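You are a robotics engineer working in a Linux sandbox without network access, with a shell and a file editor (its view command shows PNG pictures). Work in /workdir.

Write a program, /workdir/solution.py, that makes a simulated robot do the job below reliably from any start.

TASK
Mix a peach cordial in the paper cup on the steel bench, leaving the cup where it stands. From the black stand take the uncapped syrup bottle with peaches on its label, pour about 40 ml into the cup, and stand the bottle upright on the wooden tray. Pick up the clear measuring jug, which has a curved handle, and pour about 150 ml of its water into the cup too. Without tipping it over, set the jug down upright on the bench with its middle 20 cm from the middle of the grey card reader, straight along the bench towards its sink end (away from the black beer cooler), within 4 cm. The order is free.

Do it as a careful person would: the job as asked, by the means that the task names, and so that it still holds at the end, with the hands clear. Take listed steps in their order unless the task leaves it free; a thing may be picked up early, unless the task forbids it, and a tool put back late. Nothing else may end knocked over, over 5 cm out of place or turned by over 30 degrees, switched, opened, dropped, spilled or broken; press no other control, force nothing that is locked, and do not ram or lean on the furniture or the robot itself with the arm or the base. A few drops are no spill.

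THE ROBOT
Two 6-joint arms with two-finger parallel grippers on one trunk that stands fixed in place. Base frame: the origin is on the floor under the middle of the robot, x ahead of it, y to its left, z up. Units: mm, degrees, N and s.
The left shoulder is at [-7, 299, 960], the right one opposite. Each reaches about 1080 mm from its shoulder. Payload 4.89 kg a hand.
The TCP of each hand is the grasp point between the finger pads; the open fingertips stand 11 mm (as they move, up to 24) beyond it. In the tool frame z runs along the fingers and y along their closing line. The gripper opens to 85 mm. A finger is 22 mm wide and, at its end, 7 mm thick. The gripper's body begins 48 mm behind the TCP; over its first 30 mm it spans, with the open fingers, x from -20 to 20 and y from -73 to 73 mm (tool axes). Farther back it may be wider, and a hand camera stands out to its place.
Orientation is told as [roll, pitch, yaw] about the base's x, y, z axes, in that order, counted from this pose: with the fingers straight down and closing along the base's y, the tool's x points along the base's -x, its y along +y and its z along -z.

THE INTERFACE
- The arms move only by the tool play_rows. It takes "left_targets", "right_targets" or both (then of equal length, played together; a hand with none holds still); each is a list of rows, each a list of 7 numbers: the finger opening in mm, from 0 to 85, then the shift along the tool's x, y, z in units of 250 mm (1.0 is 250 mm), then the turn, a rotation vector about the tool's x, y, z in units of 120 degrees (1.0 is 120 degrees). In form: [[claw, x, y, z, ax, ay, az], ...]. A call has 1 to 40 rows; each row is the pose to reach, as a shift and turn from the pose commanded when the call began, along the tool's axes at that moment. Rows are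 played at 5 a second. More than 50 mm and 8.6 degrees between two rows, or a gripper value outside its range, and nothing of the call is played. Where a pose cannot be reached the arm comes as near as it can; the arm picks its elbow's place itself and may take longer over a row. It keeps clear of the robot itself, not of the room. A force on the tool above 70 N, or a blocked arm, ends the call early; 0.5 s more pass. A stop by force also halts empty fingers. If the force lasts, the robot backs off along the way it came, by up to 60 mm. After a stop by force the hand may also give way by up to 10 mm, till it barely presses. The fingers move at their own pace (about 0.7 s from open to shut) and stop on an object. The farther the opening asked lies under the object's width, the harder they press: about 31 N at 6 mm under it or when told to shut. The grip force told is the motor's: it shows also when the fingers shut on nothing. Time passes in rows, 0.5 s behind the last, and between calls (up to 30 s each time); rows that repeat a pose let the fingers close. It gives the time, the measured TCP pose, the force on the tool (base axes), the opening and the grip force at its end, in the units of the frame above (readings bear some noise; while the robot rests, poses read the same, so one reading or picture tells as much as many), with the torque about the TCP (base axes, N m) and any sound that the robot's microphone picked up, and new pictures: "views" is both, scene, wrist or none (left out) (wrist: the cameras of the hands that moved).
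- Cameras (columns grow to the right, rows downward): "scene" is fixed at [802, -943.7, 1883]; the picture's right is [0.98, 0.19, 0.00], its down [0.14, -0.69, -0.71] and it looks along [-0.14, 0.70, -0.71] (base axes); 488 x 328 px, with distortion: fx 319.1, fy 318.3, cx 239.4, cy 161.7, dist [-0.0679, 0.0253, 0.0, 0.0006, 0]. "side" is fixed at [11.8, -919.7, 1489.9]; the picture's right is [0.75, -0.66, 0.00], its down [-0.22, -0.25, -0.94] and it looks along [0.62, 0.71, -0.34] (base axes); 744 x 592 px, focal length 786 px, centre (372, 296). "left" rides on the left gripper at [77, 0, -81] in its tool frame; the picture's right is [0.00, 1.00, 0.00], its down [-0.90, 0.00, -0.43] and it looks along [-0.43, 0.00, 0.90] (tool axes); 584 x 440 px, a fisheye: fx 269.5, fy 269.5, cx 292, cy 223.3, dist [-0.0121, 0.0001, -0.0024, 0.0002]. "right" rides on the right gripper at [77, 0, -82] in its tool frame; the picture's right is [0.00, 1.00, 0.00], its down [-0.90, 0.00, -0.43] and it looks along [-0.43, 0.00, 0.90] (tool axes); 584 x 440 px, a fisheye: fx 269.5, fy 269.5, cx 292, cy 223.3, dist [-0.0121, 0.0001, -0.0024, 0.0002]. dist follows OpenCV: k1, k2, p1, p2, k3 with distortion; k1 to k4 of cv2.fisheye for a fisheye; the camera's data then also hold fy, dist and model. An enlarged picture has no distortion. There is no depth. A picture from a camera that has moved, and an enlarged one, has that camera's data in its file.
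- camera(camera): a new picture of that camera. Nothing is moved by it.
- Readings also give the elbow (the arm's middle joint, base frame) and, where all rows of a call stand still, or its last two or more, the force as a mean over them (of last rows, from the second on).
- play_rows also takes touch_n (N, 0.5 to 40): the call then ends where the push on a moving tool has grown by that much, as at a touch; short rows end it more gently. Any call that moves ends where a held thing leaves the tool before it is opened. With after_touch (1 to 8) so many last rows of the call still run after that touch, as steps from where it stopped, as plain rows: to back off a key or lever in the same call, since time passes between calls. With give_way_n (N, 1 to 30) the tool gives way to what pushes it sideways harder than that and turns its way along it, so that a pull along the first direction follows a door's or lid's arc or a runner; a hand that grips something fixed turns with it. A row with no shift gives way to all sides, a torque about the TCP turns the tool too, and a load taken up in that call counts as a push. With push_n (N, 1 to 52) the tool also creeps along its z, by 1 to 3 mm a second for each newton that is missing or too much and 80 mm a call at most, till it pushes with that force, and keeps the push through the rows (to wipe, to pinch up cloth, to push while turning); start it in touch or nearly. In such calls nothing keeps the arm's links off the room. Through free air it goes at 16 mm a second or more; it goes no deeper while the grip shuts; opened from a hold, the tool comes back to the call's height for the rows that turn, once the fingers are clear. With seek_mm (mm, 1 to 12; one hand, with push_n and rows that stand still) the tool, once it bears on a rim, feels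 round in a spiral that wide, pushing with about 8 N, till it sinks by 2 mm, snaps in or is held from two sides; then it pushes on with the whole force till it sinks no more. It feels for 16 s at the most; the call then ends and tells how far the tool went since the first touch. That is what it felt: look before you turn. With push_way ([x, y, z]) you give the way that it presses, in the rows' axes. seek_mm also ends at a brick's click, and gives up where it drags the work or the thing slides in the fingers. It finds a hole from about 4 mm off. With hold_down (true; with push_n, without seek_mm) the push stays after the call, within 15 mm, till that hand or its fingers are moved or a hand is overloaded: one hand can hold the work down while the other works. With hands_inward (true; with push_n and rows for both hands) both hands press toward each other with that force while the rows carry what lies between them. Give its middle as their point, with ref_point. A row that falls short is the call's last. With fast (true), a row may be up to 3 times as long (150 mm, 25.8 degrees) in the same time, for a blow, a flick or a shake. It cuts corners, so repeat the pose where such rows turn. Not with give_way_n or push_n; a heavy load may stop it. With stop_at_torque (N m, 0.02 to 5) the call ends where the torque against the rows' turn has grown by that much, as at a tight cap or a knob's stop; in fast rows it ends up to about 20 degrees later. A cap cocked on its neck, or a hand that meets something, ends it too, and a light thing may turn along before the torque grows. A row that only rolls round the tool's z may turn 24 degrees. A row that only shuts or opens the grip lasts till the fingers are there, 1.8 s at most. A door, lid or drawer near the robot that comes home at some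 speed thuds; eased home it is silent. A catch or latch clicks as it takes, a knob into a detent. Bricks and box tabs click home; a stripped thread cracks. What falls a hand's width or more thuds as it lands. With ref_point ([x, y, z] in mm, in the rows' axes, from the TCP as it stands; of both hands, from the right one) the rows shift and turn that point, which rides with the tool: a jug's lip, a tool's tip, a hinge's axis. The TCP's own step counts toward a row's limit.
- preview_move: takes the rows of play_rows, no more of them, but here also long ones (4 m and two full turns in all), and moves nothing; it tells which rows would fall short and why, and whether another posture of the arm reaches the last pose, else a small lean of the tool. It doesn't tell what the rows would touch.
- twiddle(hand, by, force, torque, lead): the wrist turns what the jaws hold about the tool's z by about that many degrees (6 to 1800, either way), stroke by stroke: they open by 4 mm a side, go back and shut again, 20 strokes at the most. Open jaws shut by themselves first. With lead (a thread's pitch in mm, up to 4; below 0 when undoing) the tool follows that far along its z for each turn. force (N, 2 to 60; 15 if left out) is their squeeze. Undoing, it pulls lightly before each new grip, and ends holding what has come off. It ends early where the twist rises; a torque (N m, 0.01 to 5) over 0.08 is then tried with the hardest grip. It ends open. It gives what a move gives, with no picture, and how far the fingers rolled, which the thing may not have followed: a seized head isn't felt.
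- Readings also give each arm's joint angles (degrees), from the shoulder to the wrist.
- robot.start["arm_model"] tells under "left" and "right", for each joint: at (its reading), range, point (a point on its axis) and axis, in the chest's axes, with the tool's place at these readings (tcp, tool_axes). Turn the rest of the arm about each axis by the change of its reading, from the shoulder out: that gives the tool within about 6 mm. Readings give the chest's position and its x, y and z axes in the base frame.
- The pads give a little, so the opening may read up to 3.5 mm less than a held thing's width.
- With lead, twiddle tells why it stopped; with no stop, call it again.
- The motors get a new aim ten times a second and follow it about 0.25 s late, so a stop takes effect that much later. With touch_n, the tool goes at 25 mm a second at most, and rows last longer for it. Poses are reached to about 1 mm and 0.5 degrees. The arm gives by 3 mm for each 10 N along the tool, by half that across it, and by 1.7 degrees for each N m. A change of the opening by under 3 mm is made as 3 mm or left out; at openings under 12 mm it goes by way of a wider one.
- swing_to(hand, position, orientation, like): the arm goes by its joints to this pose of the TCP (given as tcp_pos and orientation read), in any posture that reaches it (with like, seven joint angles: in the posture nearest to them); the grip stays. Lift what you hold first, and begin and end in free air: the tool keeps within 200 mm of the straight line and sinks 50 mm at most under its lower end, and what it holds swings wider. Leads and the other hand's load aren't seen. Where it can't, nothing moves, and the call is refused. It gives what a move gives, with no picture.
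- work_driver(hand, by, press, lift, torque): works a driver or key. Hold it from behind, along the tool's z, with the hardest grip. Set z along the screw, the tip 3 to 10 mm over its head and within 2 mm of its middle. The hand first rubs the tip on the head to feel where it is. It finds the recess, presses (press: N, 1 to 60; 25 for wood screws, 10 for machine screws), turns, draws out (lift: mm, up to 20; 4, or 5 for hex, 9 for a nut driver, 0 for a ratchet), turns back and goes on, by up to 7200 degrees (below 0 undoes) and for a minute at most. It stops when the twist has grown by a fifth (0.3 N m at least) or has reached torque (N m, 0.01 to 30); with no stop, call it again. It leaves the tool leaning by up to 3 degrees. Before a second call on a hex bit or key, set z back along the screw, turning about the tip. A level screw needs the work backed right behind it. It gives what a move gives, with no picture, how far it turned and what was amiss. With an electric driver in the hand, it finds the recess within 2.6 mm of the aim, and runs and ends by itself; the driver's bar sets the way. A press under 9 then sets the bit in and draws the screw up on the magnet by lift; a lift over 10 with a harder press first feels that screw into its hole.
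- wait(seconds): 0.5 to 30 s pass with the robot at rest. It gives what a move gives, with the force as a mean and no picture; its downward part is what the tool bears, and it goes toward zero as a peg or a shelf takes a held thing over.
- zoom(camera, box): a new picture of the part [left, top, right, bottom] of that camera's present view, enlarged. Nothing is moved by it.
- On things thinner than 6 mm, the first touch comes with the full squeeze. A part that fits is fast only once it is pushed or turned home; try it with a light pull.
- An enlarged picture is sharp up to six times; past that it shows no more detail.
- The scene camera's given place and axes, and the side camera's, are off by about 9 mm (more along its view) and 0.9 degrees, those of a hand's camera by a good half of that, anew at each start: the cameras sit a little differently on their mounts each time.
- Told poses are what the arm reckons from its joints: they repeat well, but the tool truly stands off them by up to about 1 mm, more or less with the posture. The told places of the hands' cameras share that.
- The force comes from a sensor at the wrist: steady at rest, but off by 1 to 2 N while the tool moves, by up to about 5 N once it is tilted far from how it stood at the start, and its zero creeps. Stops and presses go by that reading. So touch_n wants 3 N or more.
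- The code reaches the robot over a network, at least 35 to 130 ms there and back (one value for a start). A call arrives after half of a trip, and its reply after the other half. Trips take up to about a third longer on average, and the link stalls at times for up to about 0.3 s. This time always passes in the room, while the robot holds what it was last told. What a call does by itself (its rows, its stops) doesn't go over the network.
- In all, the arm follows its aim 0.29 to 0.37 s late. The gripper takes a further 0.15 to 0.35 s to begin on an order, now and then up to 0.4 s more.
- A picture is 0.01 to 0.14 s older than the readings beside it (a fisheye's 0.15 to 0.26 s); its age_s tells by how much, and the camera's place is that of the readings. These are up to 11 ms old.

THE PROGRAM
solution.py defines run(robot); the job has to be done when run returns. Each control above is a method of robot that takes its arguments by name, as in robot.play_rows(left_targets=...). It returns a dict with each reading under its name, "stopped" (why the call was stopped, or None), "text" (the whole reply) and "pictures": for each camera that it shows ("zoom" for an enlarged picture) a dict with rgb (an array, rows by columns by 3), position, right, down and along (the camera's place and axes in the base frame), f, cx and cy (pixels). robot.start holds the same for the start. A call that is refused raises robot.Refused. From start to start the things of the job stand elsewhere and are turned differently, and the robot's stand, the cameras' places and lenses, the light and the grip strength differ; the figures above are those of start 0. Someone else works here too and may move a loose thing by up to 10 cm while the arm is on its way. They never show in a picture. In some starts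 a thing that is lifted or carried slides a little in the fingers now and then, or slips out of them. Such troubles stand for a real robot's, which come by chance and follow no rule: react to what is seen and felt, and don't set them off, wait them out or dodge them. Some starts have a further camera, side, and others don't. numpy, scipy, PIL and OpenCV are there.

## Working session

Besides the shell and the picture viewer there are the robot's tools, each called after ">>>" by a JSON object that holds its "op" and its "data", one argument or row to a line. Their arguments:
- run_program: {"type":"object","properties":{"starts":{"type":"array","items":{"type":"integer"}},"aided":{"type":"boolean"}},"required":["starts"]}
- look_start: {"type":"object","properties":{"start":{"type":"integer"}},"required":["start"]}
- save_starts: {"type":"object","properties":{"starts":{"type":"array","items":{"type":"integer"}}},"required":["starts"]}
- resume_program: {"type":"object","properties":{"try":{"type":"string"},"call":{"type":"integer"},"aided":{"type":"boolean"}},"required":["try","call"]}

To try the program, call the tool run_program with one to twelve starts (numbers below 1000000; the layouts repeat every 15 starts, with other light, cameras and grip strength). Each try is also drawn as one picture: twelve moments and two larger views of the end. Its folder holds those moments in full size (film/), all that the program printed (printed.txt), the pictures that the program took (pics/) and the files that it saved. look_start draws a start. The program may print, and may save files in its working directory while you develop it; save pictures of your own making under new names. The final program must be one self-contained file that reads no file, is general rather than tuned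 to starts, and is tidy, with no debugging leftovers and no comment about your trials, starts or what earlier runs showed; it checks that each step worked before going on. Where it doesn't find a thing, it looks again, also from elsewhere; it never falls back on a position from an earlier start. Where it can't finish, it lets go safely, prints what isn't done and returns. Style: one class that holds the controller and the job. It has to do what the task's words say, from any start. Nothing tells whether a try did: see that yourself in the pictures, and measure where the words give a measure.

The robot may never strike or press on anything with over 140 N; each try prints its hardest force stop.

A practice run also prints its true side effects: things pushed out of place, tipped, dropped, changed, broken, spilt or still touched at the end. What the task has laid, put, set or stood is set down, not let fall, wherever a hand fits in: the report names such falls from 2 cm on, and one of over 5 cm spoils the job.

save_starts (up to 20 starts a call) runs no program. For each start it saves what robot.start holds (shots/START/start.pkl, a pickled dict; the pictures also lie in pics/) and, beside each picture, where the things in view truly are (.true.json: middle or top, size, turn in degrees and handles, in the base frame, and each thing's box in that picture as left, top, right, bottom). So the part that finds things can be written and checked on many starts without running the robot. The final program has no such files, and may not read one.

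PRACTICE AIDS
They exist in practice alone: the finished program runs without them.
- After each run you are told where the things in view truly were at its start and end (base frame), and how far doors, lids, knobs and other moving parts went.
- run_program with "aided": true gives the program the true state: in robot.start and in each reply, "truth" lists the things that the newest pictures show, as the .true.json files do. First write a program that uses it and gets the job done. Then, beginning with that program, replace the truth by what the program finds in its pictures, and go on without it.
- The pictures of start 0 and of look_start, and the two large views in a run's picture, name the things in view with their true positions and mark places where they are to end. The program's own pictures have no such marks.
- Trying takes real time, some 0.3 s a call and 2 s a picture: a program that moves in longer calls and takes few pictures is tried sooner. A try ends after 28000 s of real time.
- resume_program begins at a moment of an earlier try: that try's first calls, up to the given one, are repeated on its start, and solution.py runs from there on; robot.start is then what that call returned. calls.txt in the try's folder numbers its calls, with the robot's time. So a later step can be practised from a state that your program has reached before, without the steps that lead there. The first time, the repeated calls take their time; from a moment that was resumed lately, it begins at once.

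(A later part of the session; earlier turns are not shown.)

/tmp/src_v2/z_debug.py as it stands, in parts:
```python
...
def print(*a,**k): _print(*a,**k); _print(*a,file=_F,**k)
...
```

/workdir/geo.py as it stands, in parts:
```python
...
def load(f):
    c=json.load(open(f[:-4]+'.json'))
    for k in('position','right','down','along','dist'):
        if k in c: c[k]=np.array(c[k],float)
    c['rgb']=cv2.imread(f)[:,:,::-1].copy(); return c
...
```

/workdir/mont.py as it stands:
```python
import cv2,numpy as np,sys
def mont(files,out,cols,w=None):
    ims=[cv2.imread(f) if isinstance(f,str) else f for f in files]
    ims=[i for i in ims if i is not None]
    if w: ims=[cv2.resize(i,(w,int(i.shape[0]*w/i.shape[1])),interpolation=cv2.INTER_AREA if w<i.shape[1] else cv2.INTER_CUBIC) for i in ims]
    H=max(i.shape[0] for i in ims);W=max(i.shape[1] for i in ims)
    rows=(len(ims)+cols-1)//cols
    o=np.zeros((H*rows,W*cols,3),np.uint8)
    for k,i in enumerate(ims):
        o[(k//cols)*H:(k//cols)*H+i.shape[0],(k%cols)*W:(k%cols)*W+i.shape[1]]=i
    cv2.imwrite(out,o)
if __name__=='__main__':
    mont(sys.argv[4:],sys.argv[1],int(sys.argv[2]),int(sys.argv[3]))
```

View /workdir/runs/036_start148/film.png

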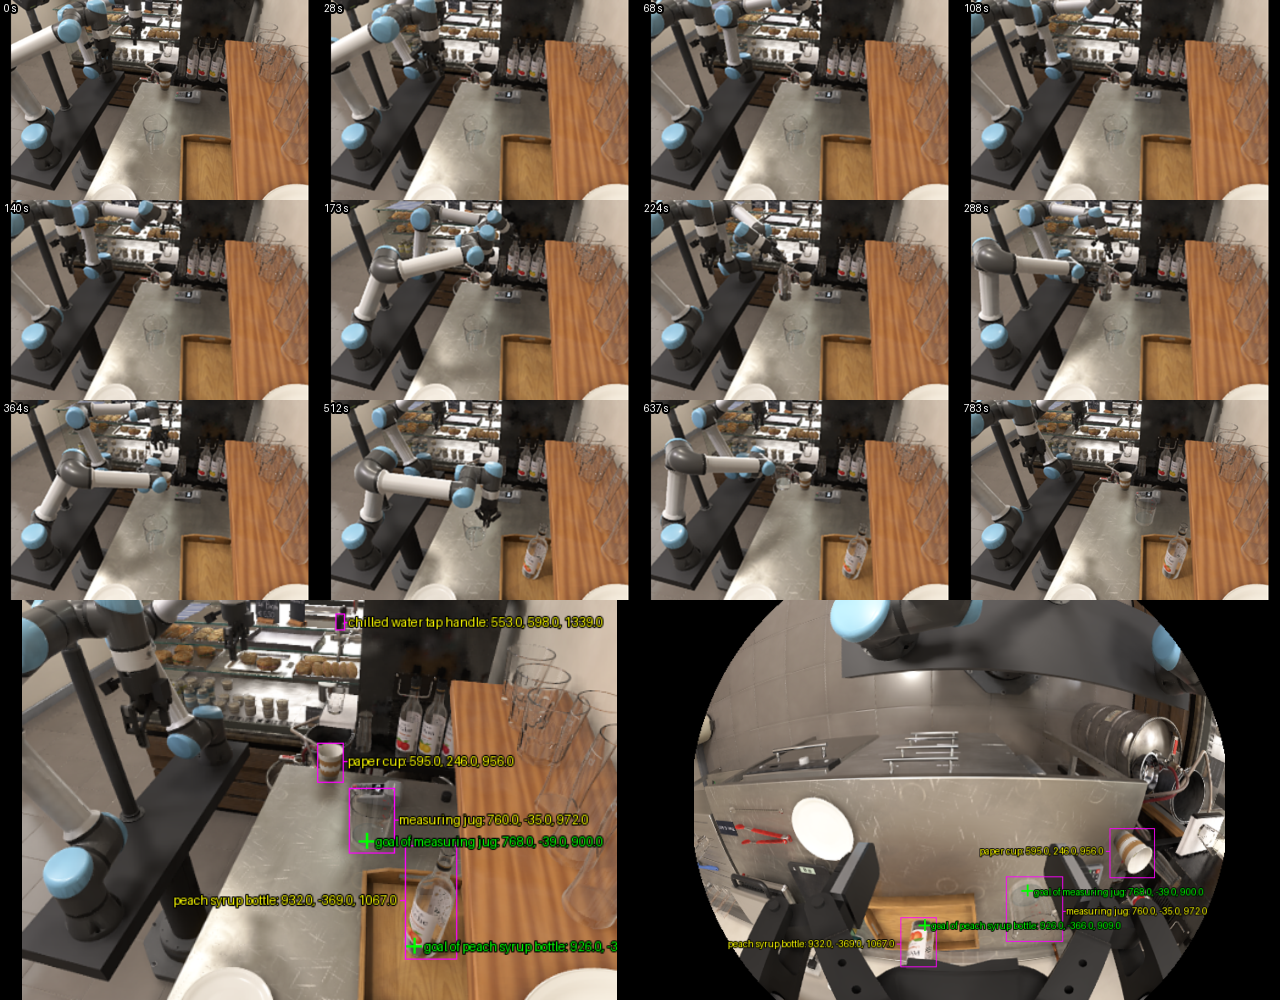

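>>> {"op": "run_program", "data": {
  "starts": [5010,12346,27182,31418,77779,99995,250011,404047,612353,777774,888895,999986],
  "aided": false
}}

```text
start 5010: the program ran to its end; ended at 653 s after 401 calls; force stops 0; side effects: none; picture: runs/037_start5010/film.png
truly, at the start (base frame, mm): peach syrup bottle middle [766.0, 381.0, 1058.0], turned -48.0 degrees; paper cup middle [699.0, 121.0, 956.0], turned 103.0 degrees; serving tray top [960.0, -475.0, 909.0], turned -90.0 degrees; measuring jug middle [590.0, -212.0, 972.0], turned 4.0 degrees; steel work bench top [770.0, -510.0, 900.0], turned -90.0 degrees; chilled water tap handle middle [553.0, 548.0, 1339.0], turned to 0.0 degrees (shut 0.0, open 48.0); beer tap handle middle [553.0, 633.0, 1345.0], turned to 0.0 degrees (shut 0.0, open 48.0); beer flow lever middle [585.0, 598.0, 1274.0], turned to 80.0 degrees (shut 0.0, open 90.0); water flow lever middle [585.0, 513.0, 1274.0], turned to 80.0 degrees (shut 0.0, open 90.0); ham sandwich sign middle [306.0, 888.0, 1289.0], turned -30.0 degrees; wooden sign holder middle [304.0, 882.0, 1228.0], turned -30.0 degrees; faceted tumbler middle [546.0, 551.0, 1021.0], turned -80.0 degrees; paper towel middle [569.0, 588.0, 971.0], its own corners [[496.0, 725.0, 973.0], [496.0, 469.0, 947.0], [642.0, 462.0, 950.0], [642.0, 725.0, 974.0]], 96% lying open; glass vase middle [725.0, 527.0, 1559.0], turned -90.0 degrees; napkin pack middle [760.0, 639.0, 1535.0], turned -104.0 degrees; card reader enter key middle [624.0, -104.0, 925.0], slid to -0.0 (shut 0.0, open 2.0)
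truly, at the end (base frame, mm): peach syrup bottle middle [957.0, -475.0, 1067.0], turned -159.0 degrees; paper cup middle [699.0, 121.0, 956.0], turned 103.0 degrees; serving tray top [960.0, -475.0, 909.0], turned -90.0 degrees; measuring jug middle [697.0, -294.0, 972.0], turned -53.0 degrees; steel work bench top [770.0, -510.0, 900.0], turned -90.0 degrees; chilled water tap handle middle [553.0, 548.0, 1339.0], turned to 0.0 degrees (shut 0.0, open 48.0); water flow lever middle [585.0, 513.0, 1274.0], turned to 80.0 degrees (shut 0.0, open 90.0)
truly, parts that move: chilled water tap handle turns from 0 (shut) to 48 (open) degrees: 0 at the start, 0 to 0 on the way, 0 at the end; beer tap handle turns from 0 (shut) to 48 (open) degrees: 0 at the start, 0 to 0 on the way, 0 at the end; beer flow lever turns from 0 (shut) to 90 (open) degrees: 80 at the start, 80 to 80 on the way, 80 at the end; water flow lever turns from 0 (shut) to 90 (open) degrees: 80 at the start, 80 to 80 on the way, 80 at the end; card reader enter key slides from 0 (shut) to 2 (open) mm: -0 at the start, -0 to -0 on the way, -0 at the end; card reader zero key slides from 0 (shut) to 2 (open) mm: -0 at the start, -0 to -0 on the way, -0 at the end; card reader cancel key slides from 0 (shut) to 2 (open) mm: -0 at the start, -0 to -0 on the way, -0 at the end; card reader nine key slides from 0 (shut) to 2 (open) mm: -0 at the start, -0 to -0 on the way, -0 at the end
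Done: 43 ml of syrup and 146 ml of water.

start 12346: the program ran to its end; ended at 602 s after 369 calls; force stops 0; side effects: none; picture: runs/037_start12346/film.png
truly, at the start (base frame, mm): peach syrup bottle middle [766.0, 381.0, 1058.0], turned -48.0 degrees; paper cup middle [690.0, 108.0, 956.0], turned 79.0 degrees; serving tray top [926.0, -500.0, 909.0], turned 0.0 degrees; measuring jug middle [516.0, -424.0, 972.0], turned 18.0 degrees; steel work bench top [770.0, -510.0, 900.0], turned -90.0 degrees; card reader cancel key middle [508.0, -47.0, 925.0], slid to -0.0 (shut 0.0, open 2.0); card reader seven key middle [525.0, -47.0, 928.0], slid to -0.0 (shut 0.0, open 2.0); card reader zero key middle [508.0, -63.0, 925.0], slid to -0.0 (shut 0.0, open 2.0); card reader four key middle [541.0, -47.0, 931.0], slid to -0.0 (shut 0.0, open 2.0); card reader eight key middle [525.0, -63.0, 928.0], slid to -0.0 (shut 0.0, open 2.0); card reader one key middle [557.0, -47.0, 934.0], slid to -0.0 (shut 0.0, open 2.0); card reader enter key middle [508.0, -80.0, 925.0], slid to -0.0 (shut 0.0, open 2.0); card reader five key middle [541.0, -63.0, 931.0], slid to -0.0 (shut 0.0, open 2.0); card reader nine key middle [525.0, -80.0, 928.0], slid to -0.0 (shut 0.0, open 2.0); card reader two key middle [557.0, -63.0, 934.0], slid to -0.0 (shut 0.0, open 2.0); card reader six key middle [541.0, -80.0, 931.0], slid to -0.0 (shut 0.0, open 2.0)
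truly, at the end (base frame, mm): peach syrup bottle middle [938.0, -502.0, 1067.0], turned -124.0 degrees; paper cup middle [690.0, 108.0, 956.0], turned 79.0 degrees; serving tray top [926.0, -500.0, 909.0], turned 0.0 degrees; measuring jug middle [584.0, -267.0, 972.0], turned -41.0 degrees; steel work bench top [770.0, -510.0, 900.0], turned -90.0 degrees; chilled water tap handle middle [553.0, 548.0, 1339.0], turned to 0.0 degrees (shut 0.0, open 48.0)
truly, parts that move: card reader cancel key slides from 0 (shut) to 2 (open) mm: -0 at the start, -0 to -0 on the way, -0 at the end; card reader seven key slides from 0 (shut) to 2 (open) mm: -0 at the start, -0 to -0 on the way, -0 at the end; card reader zero key slides from 0 (shut) to 2 (open) mm: -0 at the start, -0 to -0 on the way, -0 at the end; card reader four key slides from 0 (shut) to 2 (open) mm: -0 at the start, -0 to -0 on the way, -0 at the end; card reader eight key slides from 0 (shut) to 2 (open) mm: -0 at the start, -0 to -0 on the way, -0 at the end; card reader one key slides from 0 (shut) to 2 (open) mm: -0 at the start, -0 to -0 on the way, -0 at the end; card reader enter key slides from 0 (shut) to 2 (open) mm: -0 at the start, -0 to -0 on the way, -0 at the end; card reader five key slides from 0 (shut) to 2 (open) mm: -0 at the start, -0 to -0 on the way, -0 at the end
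add syrup: the bottle has slipped in the right hand
Done: 47 ml of syrup and 148 ml of water.

start 27182: the program ran to its end; ended at 954 s after 707 calls; force stops 0; side effects: none; picture: runs/037_start27182/film.png
truly, at the start (base frame, mm): peach syrup bottle middle [766.0, 481.0, 1058.0], turned -48.0 degrees; paper cup middle [573.0, 78.0, 956.0], turned 1.0 degrees; serving tray top [998.0, -336.0, 909.0], turned 91.0 degrees; measuring jug middle [579.0, -349.0, 972.0], turned 5.0 degrees; steel work bench top [770.0, -410.0, 900.0], turned -90.0 degrees; card reader nine key middle [531.0, -86.0, 928.0], slid to -0.0 (shut 0.0, open 2.0); card reader six key middle [547.0, -86.0, 931.0], slid to -0.0 (shut 0.0, open 2.0); card reader enter key middle [514.0, -86.0, 925.0], slid to -0.0 (shut 0.0, open 2.0); card reader three key middle [563.0, -86.0, 934.0], slid to -0.0 (shut 0.0, open 2.0); card reader cancel key middle [514.0, -53.0, 925.0], slid to -0.0 (shut 0.0, open 2.0); card reader seven key middle [531.0, -53.0, 928.0], slid to -0.0 (shut 0.0, open 2.0); card reader four key middle [547.0, -53.0, 931.0], slid to -0.0 (shut 0.0, open 2.0); card reader one key middle [563.0, -53.0, 934.0], slid to -0.0 (shut 0.0, open 2.0); card reader eight key middle [531.0, -69.0, 928.0], slid to -0.0 (shut 0.0, open 2.0); card reader five key middle [547.0, -69.0, 931.0], slid to -0.0 (shut 0.0, open 2.0); card reader zero key middle [514.0, -69.0, 925.0], slid to -0.0 (shut 0.0, open 2.0)
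truly, at the end (base frame, mm): peach syrup bottle middle [1003.0, -339.0, 1067.0], turned -118.0 degrees; paper cup middle [573.0, 78.0, 956.0], turned 1.0 degrees; serving tray top [998.0, -336.0, 909.0], turned 91.0 degrees; measuring jug middle [592.0, -274.0, 972.0], turned -41.0 degrees; steel work bench top [770.0, -410.0, 900.0], turned -90.0 degrees
truly, parts that move: card reader nine key slides from 0 (shut) to 2 (open) mm: -0 at the start, -0 to -0 on the way, -0 at the end; card reader six key slides from 0 (shut) to 2 (open) mm: -0 at the start, -0 to -0 on the way, -0 at the end; card reader enter key slides from 0 (shut) to 2 (open) mm: -0 at the start, -0 to -0 on the way, -0 at the end; card reader three key slides from 0 (shut) to 2 (open) mm: -0 at the start, -0 to -0 on the way, -0 at the end; card reader cancel key slides from 0 (shut) to 2 (open) mm: -0 at the start, -0 to -0 on the way, -0 at the end; card reader seven key slides from 0 (shut) to 2 (open) mm: -0 at the start, -0 to -0 on the way, -0 at the end; card reader four key slides from 0 (shut) to 2 (open) mm: -0 at the start, -0 to -0 on the way, -0 at the end; card reader one key slides from 0 (shut) to 2 (open) mm: -0 at the start, -0 to -0 on the way, -0 at the end
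add syrup: the bottle gives no more
add syrup: the bottle gives no more
stand jug by reader: the tray has been moved
stand jug by reader: the tray has been moved
Done: 39 ml of syrup and 148 ml of water.

start 31418: the program ran to its end; ended at 632 s after 370 calls; force stops 0; side effects: none; picture: runs/037_start31418/film.png
truly, at the start (base frame, mm): peach syrup bottle middle [716.0, 381.0, 1058.0], turned -48.0 degrees; paper cup middle [433.0, -50.0, 956.0], turned -25.0 degrees; serving tray top [925.0, -469.0, 909.0], turned 87.0 degrees; measuring jug middle [603.0, -463.0, 972.0], turned 95.0 degrees; steel work bench top [720.0, -510.0, 900.0], turned -90.0 degrees; card reader enter key middle [531.0, 154.0, 925.0], slid to -0.0 (shut 0.0, open 2.0); card reader zero key middle [531.0, 171.0, 925.0], slid to -0.0 (shut 0.0, open 2.0); card reader cancel key middle [531.0, 187.0, 925.0], slid to -0.0 (shut 0.0, open 2.0); card reader nine key middle [548.0, 154.0, 928.0], slid to -0.0 (shut 0.0, open 2.0); card reader eight key middle [548.0, 171.0, 928.0], slid to -0.0 (shut 0.0, open 2.0); card reader seven key middle [548.0, 187.0, 928.0], slid to -0.0 (shut 0.0, open 2.0); card reader six key middle [564.0, 154.0, 931.0], slid to -0.0 (shut 0.0, open 2.0); card reader five key middle [564.0, 171.0, 931.0], slid to -0.0 (shut 0.0, open 2.0); card reader four key middle [564.0, 187.0, 931.0], slid to -0.0 (shut 0.0, open 2.0); card reader three key middle [580.0, 154.0, 934.0], slid to -0.0 (shut 0.0, open 2.0); card reader two key middle [580.0, 171.0, 934.0], slid to -0.0 (shut 0.0, open 2.0)
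truly, at the end (base frame, mm): peach syrup bottle middle [926.0, -470.0, 1067.0], turned -118.0 degrees; paper cup middle [433.0, -50.0, 956.0], turned -25.0 degrees; serving tray top [925.0, -469.0, 909.0], turned 87.0 degrees; measuring jug middle [612.0, -20.0, 972.0], turned 80.0 degrees; steel work bench top [720.0, -510.0, 900.0], turned -90.0 degrees; water flow lever middle [536.0, 513.0, 1274.0], turned to 80.0 degrees (shut 0.0, open 90.0); chilled water tap handle middle [503.0, 548.0, 1339.0], turned to 0.0 degrees (shut 0.0, open 48.0); beer tap handle middle [503.0, 633.0, 1345.0], turned to 0.0 degrees (shut 0.0, open 48.0)
truly, parts that move: card reader enter key slides from 0 (shut) to 2 (open) mm: -0 at the start, -0 to -0 on the way, -0 at the end; card reader zero key slides from 0 (shut) to 2 (open) mm: -0 at the start, -0 to -0 on the way, -0 at the end; card reader cancel key slides from 0 (shut) to 2 (open) mm: -0 at the start, -0 to -0 on the way, -0 at the end; card reader nine key slides from 0 (shut) to 2 (open) mm: -0 at the start, -0 to -0 on the way, -0 at the end; card reader eight key slides from 0 (shut) to 2 (open) mm: -0 at the start, -0 to -0 on the way, -0 at the end; card reader seven key slides from 0 (shut) to 2 (open) mm: -0 at the start, -0 to -0 on the way, -0 at the end; card reader six key slides from 0 (shut) to 2 (open) mm: -0 at the start, -0 to -0 on the way, -0 at the end; card reader five key slides from 0 (shut) to 2 (open) mm: -0 at the start, -0 to -0 on the way, -0 at the end
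Done: 37 ml of syrup and 148 ml of water.

start 77779: the program ran to its end; ended at 695 s after 411 calls; force stops 0; side effects: none; picture: runs/037_start77779/film.png
truly, at the start (base frame, mm): peach syrup bottle middle [766.0, 381.0, 1058.0], turned -48.0 degrees; paper cup middle [701.0, 148.0, 956.0], turned -7.0 degrees; serving tray top [960.0, -475.0, 909.0], turned -90.0 degrees; measuring jug middle [617.0, -320.0, 972.0], turned 94.0 degrees; steel work bench top [770.0, -510.0, 900.0], turned -90.0 degrees; chilled water tap handle middle [553.0, 548.0, 1339.0], turned to 0.0 degrees (shut 0.0, open 48.0); beer tap handle middle [553.0, 633.0, 1345.0], turned to 0.0 degrees (shut 0.0, open 48.0); wooden sign holder middle [304.0, 882.0, 1228.0], turned -30.0 degrees; ham sandwich sign middle [306.0, 888.0, 1289.0], turned -30.0 degrees; faceted tumbler middle [546.0, 551.0, 1021.0], turned -80.0 degrees; paper towel middle [569.0, 588.0, 971.0], its own corners [[496.0, 725.0, 973.0], [496.0, 469.0, 947.0], [642.0, 462.0, 950.0], [642.0, 725.0, 974.0]], 96% lying open; pan bagna sign middle [159.0, 897.0, 1271.0], turned -20.0 degrees; wooden sign holder middle [157.0, 893.0, 1228.0], turned -20.0 degrees; shallow steel pan middle [385.0, 1035.0, 1233.0], turned -92.0 degrees
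truly, at the end (base frame, mm): peach syrup bottle middle [962.0, -479.0, 1067.0], turned -135.0 degrees; paper cup middle [701.0, 148.0, 956.0], turned -7.0 degrees; serving tray top [960.0, -475.0, 909.0], turned -90.0 degrees; measuring jug middle [954.0, -161.0, 972.0], turned 72.0 degrees; steel work bench top [770.0, -510.0, 900.0], turned -90.0 degrees; chilled water tap handle middle [553.0, 548.0, 1339.0], turned to 0.0 degrees (shut 0.0, open 48.0)
truly, parts that move: chilled water tap handle turns from 0 (shut) to 48 (open) degrees: 0 at the start, 0 to 0 on the way, 0 at the end; beer tap handle turns from 0 (shut) to 48 (open) degrees: 0 at the start, 0 to 0 on the way, 0 at the end; water flow lever turns from 0 (shut) to 90 (open) degrees: 80 at the start, 80 to 80 on the way, 80 at the end; card reader cancel key slides from 0 (shut) to 2 (open) mm: -0 at the start, -0 to -0 on the way, -0 at the end; card reader zero key slides from 0 (shut) to 2 (open) mm: -0 at the start, -0 to -0 on the way, -0 at the end; card reader enter key slides from 0 (shut) to 2 (open) mm: -0 at the start, -0 to -0 on the way, -0 at the end; card reader seven key slides from 0 (shut) to 2 (open) mm: -0 at the start, -0 to -0 on the way, -0 at the end; card reader eight key slides from 0 (shut) to 2 (open) mm: -0 at the start, -0 to -0 on the way, -0 at the end
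Done: 41 ml of syrup and 147 ml of water.

start 99995: the program ran to its end; ended at 563 s after 334 calls; force stops 0; side effects: none; picture: runs/037_start99995/film.png
truly, at the start (base frame, mm): peach syrup bottle middle [766.0, 381.0, 1058.0], turned -48.0 degrees; paper cup middle [586.0, 190.0, 956.0], turned -82.0 degrees; serving tray top [966.0, -410.0, 909.0], turned -90.0 degrees; measuring jug middle [499.0, -366.0, 972.0], turned -84.0 degrees; steel work bench top [770.0, -510.0, 900.0], turned -90.0 degrees; card reader cancel key middle [489.0, -20.0, 925.0], slid to -0.0 (shut 0.0, open 2.0); card reader seven key middle [506.0, -20.0, 928.0], slid to -0.0 (shut 0.0, open 2.0); card reader zero key middle [489.0, -36.0, 925.0], slid to -0.0 (shut 0.0, open 2.0); card reader four key middle [522.0, -20.0, 931.0], slid to -0.0 (shut 0.0, open 2.0); card reader eight key middle [506.0, -36.0, 928.0], slid to -0.0 (shut 0.0, open 2.0); card reader enter key middle [489.0, -53.0, 925.0], slid to -0.0 (shut 0.0, open 2.0); card reader one key middle [538.0, -20.0, 934.0], slid to -0.0 (shut 0.0, open 2.0); card reader five key middle [522.0, -36.0, 931.0], slid to -0.0 (shut 0.0, open 2.0); card reader nine key middle [506.0, -53.0, 928.0], slid to -0.0 (shut 0.0, open 2.0); card reader two key middle [538.0, -36.0, 934.0], slid to -0.0 (shut 0.0, open 2.0); card reader six key middle [522.0, -53.0, 931.0], slid to -0.0 (shut 0.0, open 2.0)
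truly, at the end (base frame, mm): peach syrup bottle middle [970.0, -411.0, 1067.0], turned -108.0 degrees; paper cup middle [586.0, 190.0, 956.0], turned -82.0 degrees; serving tray top [966.0, -410.0, 909.0], turned -90.0 degrees; measuring jug middle [555.0, -233.0, 972.0], turned 169.0 degrees; steel work bench top [770.0, -510.0, 900.0], turned -90.0 degrees; chilled water tap handle middle [553.0, 548.0, 1339.0], turned to 0.0 degrees (shut 0.0, open 48.0); water flow lever middle [586.0, 513.0, 1274.0], turned to 80.0 degrees (shut 0.0, open 90.0)
truly, parts that move: card reader cancel key slides from 0 (shut) to 2 (open) mm: -0 at the start, -0 to -0 on the way, -0 at the end; card reader seven key slides from 0 (shut) to 2 (open) mm: -0 at the start, -0 to -0 on the way, -0 at the end; card reader zero key slides from 0 (shut) to 2 (open) mm: -0 at the start, -0 to -0 on the way, -0 at the end; card reader four key slides from 0 (shut) to 2 (open) mm: -0 at the start, -0 to -0 on the way, -0 at the end; card reader eight key slides from 0 (shut) to 2 (open) mm: -0 at the start, -0 to -0 on the way, -0 at the end; card reader enter key slides from 0 (shut) to 2 (open) mm: -0 at the start, -0 to -0 on the way, -0 at the end; card reader one key slides from 0 (shut) to 2 (open) mm: -0 at the start, -0 to -0 on the way, -0 at the end; card reader five key slides from 0 (shut) to 2 (open) mm: -0 at the start, -0 to -0 on the way, -0 at the end
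Done: 41 ml of syrup and 146 ml of water.

start 250011: the program ran to its end; ended at 585 s after 362 calls; force stops 0; side effects: none; picture: runs/037_start250011/film.png
truly, at the start (base frame, mm): peach syrup bottle middle [766.0, 331.0, 1058.0], turned -48.0 degrees; paper cup middle [538.0, 152.0, 956.0], turned 81.0 degrees; serving tray top [917.0, -541.0, 909.0], turned -170.0 degrees; measuring jug middle [554.0, -199.0, 972.0], turned -120.0 degrees; steel work bench top [770.0, -560.0, 900.0], turned -90.0 degrees; beer tap handle middle [553.0, 583.0, 1345.0], turned to 0.0 degrees (shut 0.0, open 48.0); chilled water tap handle middle [553.0, 498.0, 1339.0], turned to 0.0 degrees (shut 0.0, open 48.0); water flow lever middle [586.0, 463.0, 1274.0], turned to 80.0 degrees (shut 0.0, open 90.0); faceted tumbler middle [546.0, 501.0, 1021.0], turned -80.0 degrees; wooden sign holder middle [304.0, 832.0, 1228.0], turned -30.0 degrees; ham sandwich sign middle [306.0, 838.0, 1289.0], turned -30.0 degrees; paper towel middle [569.0, 538.0, 971.0], its own corners [[496.0, 675.0, 973.0], [496.0, 419.0, 947.0], [642.0, 412.0, 950.0], [642.0, 675.0, 974.0]], 96% lying open; wooden sign holder middle [158.0, 843.0, 1228.0], turned -20.0 degrees; pan bagna sign middle [159.0, 847.0, 1271.0], turned -20.0 degrees; shallow steel pan middle [385.0, 985.0, 1233.0], turned -92.0 degrees; tall beer glass middle [688.0, 351.0, 979.0], turned 75.0 degrees
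truly, at the end (base frame, mm): peach syrup bottle middle [921.0, -544.0, 1067.0], turned -95.0 degrees; paper cup middle [538.0, 152.0, 956.0], turned 81.0 degrees; serving tray top [917.0, -541.0, 909.0], turned -170.0 degrees; measuring jug middle [687.0, -204.0, 972.0], turned -179.0 degrees; steel work bench top [770.0, -560.0, 900.0], turned -90.0 degrees; chilled water tap handle middle [553.0, 498.0, 1339.0], turned to 0.0 degrees (shut 0.0, open 48.0); water flow lever middle [586.0, 463.0, 1274.0], turned to 80.0 degrees (shut 0.0, open 90.0); beer tap handle middle [553.0, 583.0, 1345.0], turned to 0.0 degrees (shut 0.0, open 48.0)
truly, parts that move: beer tap handle turns from 0 (shut) to 48 (open) degrees: 0 at the start, 0 to 0 on the way, 0 at the end; chilled water tap handle turns from 0 (shut) to 48 (open) degrees: 0 at the start, 0 to 0 on the way, 0 at the end; water flow lever turns from 0 (shut) to 90 (open) degrees: 80 at the start, 80 to 80 on the way, 80 at the end; card reader enter key slides from 0 (shut) to 2 (open) mm: -0 at the start, -0 to -0 on the way, -0 at the end; card reader nine key slides from 0 (shut) to 2 (open) mm: -0 at the start, -0 to -0 on the way, -0 at the end; card reader six key slides from 0 (shut) to 2 (open) mm: -0 at the start, -0 to -0 on the way, -0 at the end; card reader zero key slides from 0 (shut) to 2 (open) mm: -0 at the start, -0 to -0 on the way, -0 at the end; card reader three key slides from 0 (shut) to 2 (open) mm: -0 at the start, -0 to -0 on the way, -0 at the end
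Done: 40 ml of syrup and 146 ml of water.

start 404047: the program ran to its end; ended at 571 s after 367 calls; force stops 0; side effects: none; picture: runs/037_start404047/film.png
truly, at the start (base frame, mm): peach syrup bottle middle [766.0, 331.0, 1058.0], turned -48.0 degrees; paper cup middle [531.0, 121.0, 956.0], turned -44.0 degrees; serving tray top [960.0, -525.0, 909.0], turned -90.0 degrees; measuring jug middle [590.0, -496.0, 972.0], turned -174.0 degrees; steel work bench top [770.0, -560.0, 900.0], turned -90.0 degrees; water flow lever middle [585.0, 463.0, 1274.0], turned to 80.0 degrees (shut 0.0, open 90.0)
truly, at the end (base frame, mm): peach syrup bottle middle [964.0, -529.0, 1067.0], turned -139.0 degrees; paper cup middle [531.0, 121.0, 956.0], turned -44.0 degrees; serving tray top [960.0, -525.0, 909.0], turned -90.0 degrees; measuring jug middle [821.0, -189.0, 972.0], turned -179.0 degrees; steel work bench top [770.0, -560.0, 900.0], turned -90.0 degrees; chilled water tap handle middle [553.0, 498.0, 1339.0], turned to 0.0 degrees (shut 0.0, open 48.0); water flow lever middle [585.0, 463.0, 1274.0], turned to 80.0 degrees (shut 0.0, open 90.0); beer tap handle middle [553.0, 583.0, 1345.0], turned to 0.0 degrees (shut 0.0, open 48.0)
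truly, parts that move: water flow lever turns from 0 (shut) to 90 (open) degrees: 80 at the start, 80 to 80 on the way, 80 at the end; chilled water tap handle turns from 0 (shut) to 48 (open) degrees: 0 at the start, 0 to 0 on the way, 0 at the end; beer tap handle turns from 0 (shut) to 48 (open) degrees: 0 at the start, 0 to 0 on the way, 0 at the end; card reader zero key slides from 0 (shut) to 2 (open) mm: -0 at the start, -0 to -0 on the way, -0 at the end; card reader seven key slides from 0 (shut) to 2 (open) mm: -0 at the start, -0 to -0 on the way, -0 at the end; card reader enter key slides from 0 (shut) to 2 (open) mm: -0 at the start, -0 to -0 on the way, -0 at the end; card reader cancel key slides from 0 (shut) to 2 (open) mm: -0 at the start, -0 to -0 on the way, -0 at the end; card reader three key slides from 0 (shut) to 2 (open) mm: -0 at the start, -0 to -0 on the way, -0 at the end
Done: 40 ml of syrup and 147 ml of water.

start 612353: the program ran to its end; ended at 696 s after 384 calls; force stops 0; side effects: none; picture: runs/037_start612353/film.png
truly, at the start (base frame, mm): peach syrup bottle middle [716.0, 381.0, 1058.0], turned -48.0 degrees; paper cup middle [433.0, -50.0, 956.0], turned -25.0 degrees; serving tray top [925.0, -469.0, 909.0], turned 87.0 degrees; measuring jug middle [603.0, -463.0, 972.0], turned 95.0 degrees; steel work bench top [720.0, -510.0, 900.0], turned -90.0 degrees; card reader enter key middle [531.0, 154.0, 925.0], slid to -0.0 (shut 0.0, open 2.0); card reader nine key middle [548.0, 154.0, 928.0], slid to -0.0 (shut 0.0, open 2.0); card reader zero key middle [531.0, 171.0, 925.0], slid to -0.0 (shut 0.0, open 2.0); card reader eight key middle [548.0, 171.0, 928.0], slid to -0.0 (shut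 0.0, open 2.0); card reader six key middle [564.0, 154.0, 931.0], slid to -0.0 (shut 0.0, open 2.0); card reader cancel key middle [531.0, 187.0, 925.0], slid to -0.0 (shut 0.0, open 2.0); card reader five key middle [564.0, 171.0, 931.0], slid to -0.0 (shut 0.0, open 2.0); card reader seven key middle [548.0, 187.0, 928.0], slid to -0.0 (shut 0.0, open 2.0); card reader three key middle [580.0, 154.0, 934.0], slid to -0.0 (shut 0.0, open 2.0); card reader four key middle [564.0, 187.0, 931.0], slid to -0.0 (shut 0.0, open 2.0); card reader two key middle [580.0, 171.0, 934.0], slid to -0.0 (shut 0.0, open 2.0)
truly, at the end (base frame, mm): peach syrup bottle middle [925.0, -475.0, 1067.0], turned -110.0 degrees; paper cup middle [433.0, -50.0, 956.0], turned -25.0 degrees; serving tray top [925.0, -469.0, 909.0], turned 87.0 degrees; measuring jug middle [607.0, -23.0, 972.0], turned 80.0 degrees; steel work bench top [720.0, -510.0, 900.0], turned -90.0 degrees; water flow lever middle [536.0, 513.0, 1274.0], turned to 80.0 degrees (shut 0.0, open 90.0); chilled water tap handle middle [503.0, 548.0, 1339.0], turned to 0.0 degrees (shut 0.0, open 48.0); beer tap handle middle [503.0, 633.0, 1345.0], turned to 0.0 degrees (shut 0.0, open 48.0)
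truly, parts that move: card reader enter key slides from 0 (shut) to 2 (open) mm: -0 at the start, -0 to -0 on the way, -0 at the end; card reader nine key slides from 0 (shut) to 2 (open) mm: -0 at the start, -0 to -0 on the way, -0 at the end; card reader zero key slides from 0 (shut) to 2 (open) mm: -0 at the start, -0 to -0 on the way, -0 at the end; card reader eight key slides from 0 (shut) to 2 (open) mm: -0 at the start, -0 to -0 on the way, -0 at the end; card reader six key slides from 0 (shut) to 2 (open) mm: -0 at the start, -0 to -0 on the way, -0 at the end; card reader cancel key slides from 0 (shut) to 2 (open) mm: -0 at the start, -0 to -0 on the way, -0 at the end; card reader five key slides from 0 (shut) to 2 (open) mm: -0 at the start, -0 to -0 on the way, -0 at the end; card reader seven key slides from 0 (shut) to 2 (open) mm: -0 at the start, -0 to -0 on the way, -0 at the end
add water: the level in the cup can't be read
Done: 38 ml of syrup and 148 ml of water.

start 777774: the program ran to its end; ended at 642 s after 381 calls; force stops 0; side effects: none; picture: runs/037_start777774/film.png
truly, at the start (base frame, mm): peach syrup bottle middle [766.0, 381.0, 1058.0], turned -48.0 degrees; paper cup middle [568.0, 183.0, 956.0], turned 113.0 degrees; serving tray top [934.0, -456.0, 909.0], turned -11.0 degrees; measuring jug middle [624.0, -334.0, 972.0], turned -82.0 degrees; steel work bench top [770.0, -510.0, 900.0], turned -90.0 degrees; card reader cancel key middle [667.0, 63.0, 925.0], slid to -0.0 (shut 0.0, open 2.0); card reader zero key middle [667.0, 47.0, 925.0], slid to -0.0 (shut 0.0, open 2.0); card reader enter key middle [667.0, 30.0, 925.0], slid to -0.0 (shut 0.0, open 2.0); card reader seven key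 middle [684.0, 63.0, 928.0], slid to -0.0 (shut 0.0, open 2.0); card reader eight key middle [684.0, 47.0, 928.0], slid to -0.0 (shut 0.0, open 2.0); card reader nine key middle [684.0, 30.0, 928.0], slid to -0.0 (shut 0.0, open 2.0); card reader four key middle [700.0, 63.0, 931.0], slid to -0.0 (shut 0.0, open 2.0); card reader five key middle [700.0, 47.0, 931.0], slid to -0.0 (shut 0.0, open 2.0); card reader six key middle [700.0, 30.0, 931.0], slid to -0.0 (shut 0.0, open 2.0); card reader one key middle [716.0, 63.0, 934.0], slid to -0.0 (shut 0.0, open 2.0); card reader two key middle [716.0, 47.0, 934.0], slid to -0.0 (shut 0.0, open 2.0)
truly, at the end (base frame, mm): peach syrup bottle middle [942.0, -460.0, 1067.0], turned -110.0 degrees; paper cup middle [568.0, 183.0, 956.0], turned 113.0 degrees; serving tray top [934.0, -456.0, 909.0], turned -11.0 degrees; measuring jug middle [739.0, -158.0, 972.0], turned -61.0 degrees; steel work bench top [770.0, -510.0, 900.0], turned -90.0 degrees; chilled water tap handle middle [553.0, 548.0, 1339.0], turned to 0.0 degrees (shut 0.0, open 48.0); water flow lever middle [585.0, 513.0, 1274.0], turned to 80.0 degrees (shut 0.0, open 90.0)
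truly, parts that move: card reader cancel key slides from 0 (shut) to 2 (open) mm: -0 at the start, -0 to -0 on the way, -0 at the end; card reader zero key slides from 0 (shut) to 2 (open) mm: -0 at the start, -0 to -0 on the way, -0 at the end; card reader enter key slides from 0 (shut) to 2 (open) mm: -0 at the start, -0 to -0 on the way, -0 at the end; card reader seven key slides from 0 (shut) to 2 (open) mm: -0 at the start, -0 to -0 on the way, -0 at the end; card reader eight key slides from 0 (shut) to 2 (open) mm: -0 at the start, -0 to -0 on the way, -0 at the end; card reader nine key slides from 0 (shut) to 2 (open) mm: -0 at the start, -0 to -0 on the way, -0 at the end; card reader four key slides from 0 (shut) to 2 (open) mm: -0 at the start, -0 to -0 on the way, -0 at the end; card reader five key slides from 0 (shut) to 2 (open) mm: -0 at the start, -0 to -0 on the way, -0 at the end
Done: 38 ml of syrup and 144 ml of water.

start 888895: the program ran to its end; ended at 569 s after 343 calls; force stops 0; side effects: none; picture: runs/037_start888895/film.png
truly, at the start (base frame, mm): peach syrup bottle middle [616.0, 431.0, 1058.0], turned -48.0 degrees; paper cup middle [373.0, 69.0, 956.0], turned -82.0 degrees; serving tray top [813.0, -360.0, 909.0], turned -91.0 degrees; measuring jug middle [539.0, -344.0, 972.0], turned 98.0 degrees; steel work bench top [620.0, -460.0, 900.0], turned -90.0 degrees; card reader enter key middle [606.0, 128.0, 925.0], slid to -0.0 (shut 0.0, open 2.0); card reader zero key middle [606.0, 145.0, 925.0], slid to -0.0 (shut 0.0, open 2.0); card reader nine key middle [623.0, 128.0, 928.0], slid to -0.0 (shut 0.0, open 2.0); card reader eight key middle [623.0, 145.0, 928.0], slid to -0.0 (shut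 0.0, open 2.0); card reader seven key middle [623.0, 161.0, 928.0], slid to -0.0 (shut 0.0, open 2.0); card reader three key middle [655.0, 128.0, 934.0], slid to -0.0 (shut 0.0, open 2.0)
truly, at the end (base frame, mm): peach syrup bottle middle [851.0, -353.0, 1067.0], turned -115.0 degrees; paper cup middle [373.0, 69.0, 956.0], turned -82.0 degrees; serving tray top [813.0, -360.0, 909.0], turned -91.0 degrees; measuring jug middle [677.0, -47.0, 972.0], turned 132.0 degrees; steel work bench top [620.0, -460.0, 900.0], turned -90.0 degrees; water flow lever middle [435.0, 563.0, 1274.0], turned to 80.0 degrees (shut 0.0, open 90.0); chilled water tap handle middle [403.0, 598.0, 1339.0], turned to 0.0 degrees (shut 0.0, open 48.0); beer tap handle middle [403.0, 683.0, 1345.0], turned to 0.0 degrees (shut 0.0, open 48.0)
truly, parts that move: card reader enter key slides from 0 (shut) to 2 (open) mm: -0 at the start, -0 to -0 on the way, -0 at the end; card reader zero key slides from 0 (shut) to 2 (open) mm: -0 at the start, -0 to -0 on the way, -0 at the end; card reader nine key slides from 0 (shut) to 2 (open) mm: -0 at the start, -0 to -0 on the way, -0 at the end; card reader eight key slides from 0 (shut) to 2 (open) mm: -0 at the start, -0 to -0 on the way, -0 at the end; card reader seven key slides from 0 (shut) to 2 (open) mm: -0 at the start, -0 to -0 on the way, -0 at the end; card reader three key slides from 0 (shut) to 2 (open) mm: -0 at the start, -0 to -0 on the way, -0 at the end; water flow lever turns from 0 (shut) to 90 (open) degrees: 80 at the start, 80 to 80 on the way, 80 at the end; chilled water tap handle turns from 0 (shut) to 48 (open) degrees: 0 at the start, 0 to 0 on the way, 0 at the end
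Done: 43 ml of syrup and 144 ml of water.

start 999986: the program ran to its end; ended at 606 s after 361 calls; force stops 0; side effects: none; picture: runs/037_start999986/film.png
truly, at the start (base frame, mm): peach syrup bottle middle [766.0, 381.0, 1058.0], turned -48.0 degrees; paper cup middle [616.0, 80.0, 956.0], turned 104.0 degrees; serving tray top [960.0, -475.0, 909.0], turned -90.0 degrees; measuring jug middle [565.0, -470.0, 972.0], turned 5.0 degrees; steel work bench top [770.0, -510.0, 900.0], turned -90.0 degrees; card reader enter key middle [555.0, -246.0, 925.0], slid to -0.0 (shut 0.0, open 2.0); card reader zero key middle [555.0, -229.0, 925.0], slid to -0.0 (shut 0.0, open 2.0); card reader cancel key middle [555.0, -213.0, 925.0], slid to -0.0 (shut 0.0, open 2.0); card reader nine key middle [572.0, -246.0, 928.0], slid to -0.0 (shut 0.0, open 2.0); card reader eight key middle [572.0, -229.0, 928.0], slid to -0.0 (shut 0.0, open 2.0); card reader seven key middle [572.0, -213.0, 928.0], slid to -0.0 (shut 0.0, open 2.0); card reader six key middle [588.0, -246.0, 931.0], slid to -0.0 (shut 0.0, open 2.0); card reader five key middle [588.0, -229.0, 931.0], slid to -0.0 (shut 0.0, open 2.0); card reader four key middle [588.0, -213.0, 931.0], slid to -0.0 (shut 0.0, open 2.0); card reader three key middle [604.0, -246.0, 934.0], slid to -0.0 (shut 0.0, open 2.0); card reader two key middle [604.0, -229.0, 934.0], slid to -0.0 (shut 0.0, open 2.0)
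truly, at the end (base frame, mm): peach syrup bottle middle [959.0, -479.0, 1067.0], turned -109.0 degrees; paper cup middle [616.0, 80.0, 956.0], turned 104.0 degrees; serving tray top [960.0, -475.0, 909.0], turned -90.0 degrees; measuring jug middle [629.0, -437.0, 972.0], turned -62.0 degrees; steel work bench top [770.0, -510.0, 900.0], turned -90.0 degrees; chilled water tap handle middle [553.0, 548.0, 1339.0], turned to 0.0 degrees (shut 0.0, open 48.0); water flow lever middle [585.0, 513.0, 1274.0], turned to 80.0 degrees (shut 0.0, open 90.0)
truly, parts that move: card reader enter key slides from 0 (shut) to 2 (open) mm: -0 at the start, -0 to -0 on the way, -0 at the end; card reader zero key slides from 0 (shut) to 2 (open) mm: -0 at the start, -0 to -0 on the way, -0 at the end; card reader cancel key slides from 0 (shut) to 2 (open) mm: -0 at the start, -0 to -0 on the way, -0 at the end; card reader nine key slides from 0 (shut) to 2 (open) mm: -0 at the start, -0 to -0 on the way, -0 at the end; card reader eight key slides from 0 (shut) to 2 (open) mm: -0 at the start, -0 to -0 on the way, -0 at the end; card reader seven key slides from 0 (shut) to 2 (open) mm: -0 at the start, -0 to -0 on the way, -0 at the end; card reader six key slides from 0 (shut) to 2 (open) mm: -0 at the start, -0 to -0 on the way, -0 at the end; card reader five key slides from 0 (shut) to 2 (open) mm: -0 at the start, -0 to -0 on the way, -0 at the end
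Done: 41 ml of syrup and 147 ml of water.
```

```bash
cd /workdir && cat > t52.py <<'E'
import sys,glob,json,cv2,numpy as np
from mont import mont
run,cx,cy=sys.argv[1],float(sys.argv[2]),float(sys.argv[3])
sel=[]
for f in sorted(glob.glob(f'runs/{run}/pics/*_zoom.png'),key=lambda f:int(f.split('/')[-1].split('_')[0])):
    d=json.load(open(f[:-4]+'.json')); eye=np.array(d['position']); ax=np.column_stack([d['right'],d['down'],d['along']])
    p=(np.array([cx,cy,980])-eye)@ax; u=p[:2]/p[2]*d['f']+[d['cx'],d['cy']]
    if p[2]>0 and np.abs(u-292).max()<60: sel.append((f,eye))
print(len(sel),[f.split('/')[-1][:-9] for f,_ in sel])
lo,hi,st=(int(a) for a in sys.argv[4:7]) if len(sys.argv)>4 else (0,9999,max(1,len(sel)//24+1))
ims=[]
for f,e in [s for s in sel if lo<=int(s[0].split('/')[-1].split('_')[0])<=hi][::st]:
    im=cv2.imread(f); cv2.putText(im,f.split('/')[-1][:-9],(5,40),0,1.4,(0,255,255),3); ims.append(im)
mont(ims,'v/a.png',6,260)
E
python t52.py 037_start27182 573 78; ls runs/037_start27182/pics | wc -l; awk '{print $4}' runs/037_start27182/calls.txt | sort | uniq -c
```

```text
187 ['043', '110', '111', '112', '115', '120', '131', '134', '137', '140', '142', '144', '146', '148', '150', '152', '154', '156', '158', '160', '162', '165', '167', '169', '172', '175', '177', '179', '183', '186', '188', '190', '192', '195', '198', '200', '203', '205', '207', '210', '213', '215', '218', '222', '224', '226', '228', '231', '234', '236', '238', '240', '244', '247', '249', '251', '253', '255', '258', '261', '263', '265', '267', '270', '273', '276', '278', '280', '282', '284', '286', '288', '295', '301', '312', '315', '318', '320', '322', '324', '326', '328', '330', '332', '334', '337', '339', '341', '343', '345', '347', '349', '351', '353', '355', '357', '359', '361', '363',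 '366', '369', '372', '374', '376', '378', '381', '384', '386', '389', '392', '394', '396', '398', '400', '404', '407', '409', '411', '413', '415', '418', '421', '423', '425', '428', '432', '434', '436', '438', '440', '442', '445', '448', '450', '453', '456', '458', '460', '462', '464', '467', '470', '473', '475', '477', '479', '481', '483', '485', '487', '489', '496', '501', '512', '515', '523', '595', '599', '631', '634', '637', '639', '641', '643', '645', '647', '650', '653', '655', '657', '659', '661', '663', '665', '667', '669', '671', '673', '675', '677', '679', '681', '684', '687', '694', '707', '719']
578
     78 camera
    294 play_rows
      2 swing_to
    126 wait
    207 zoom
```

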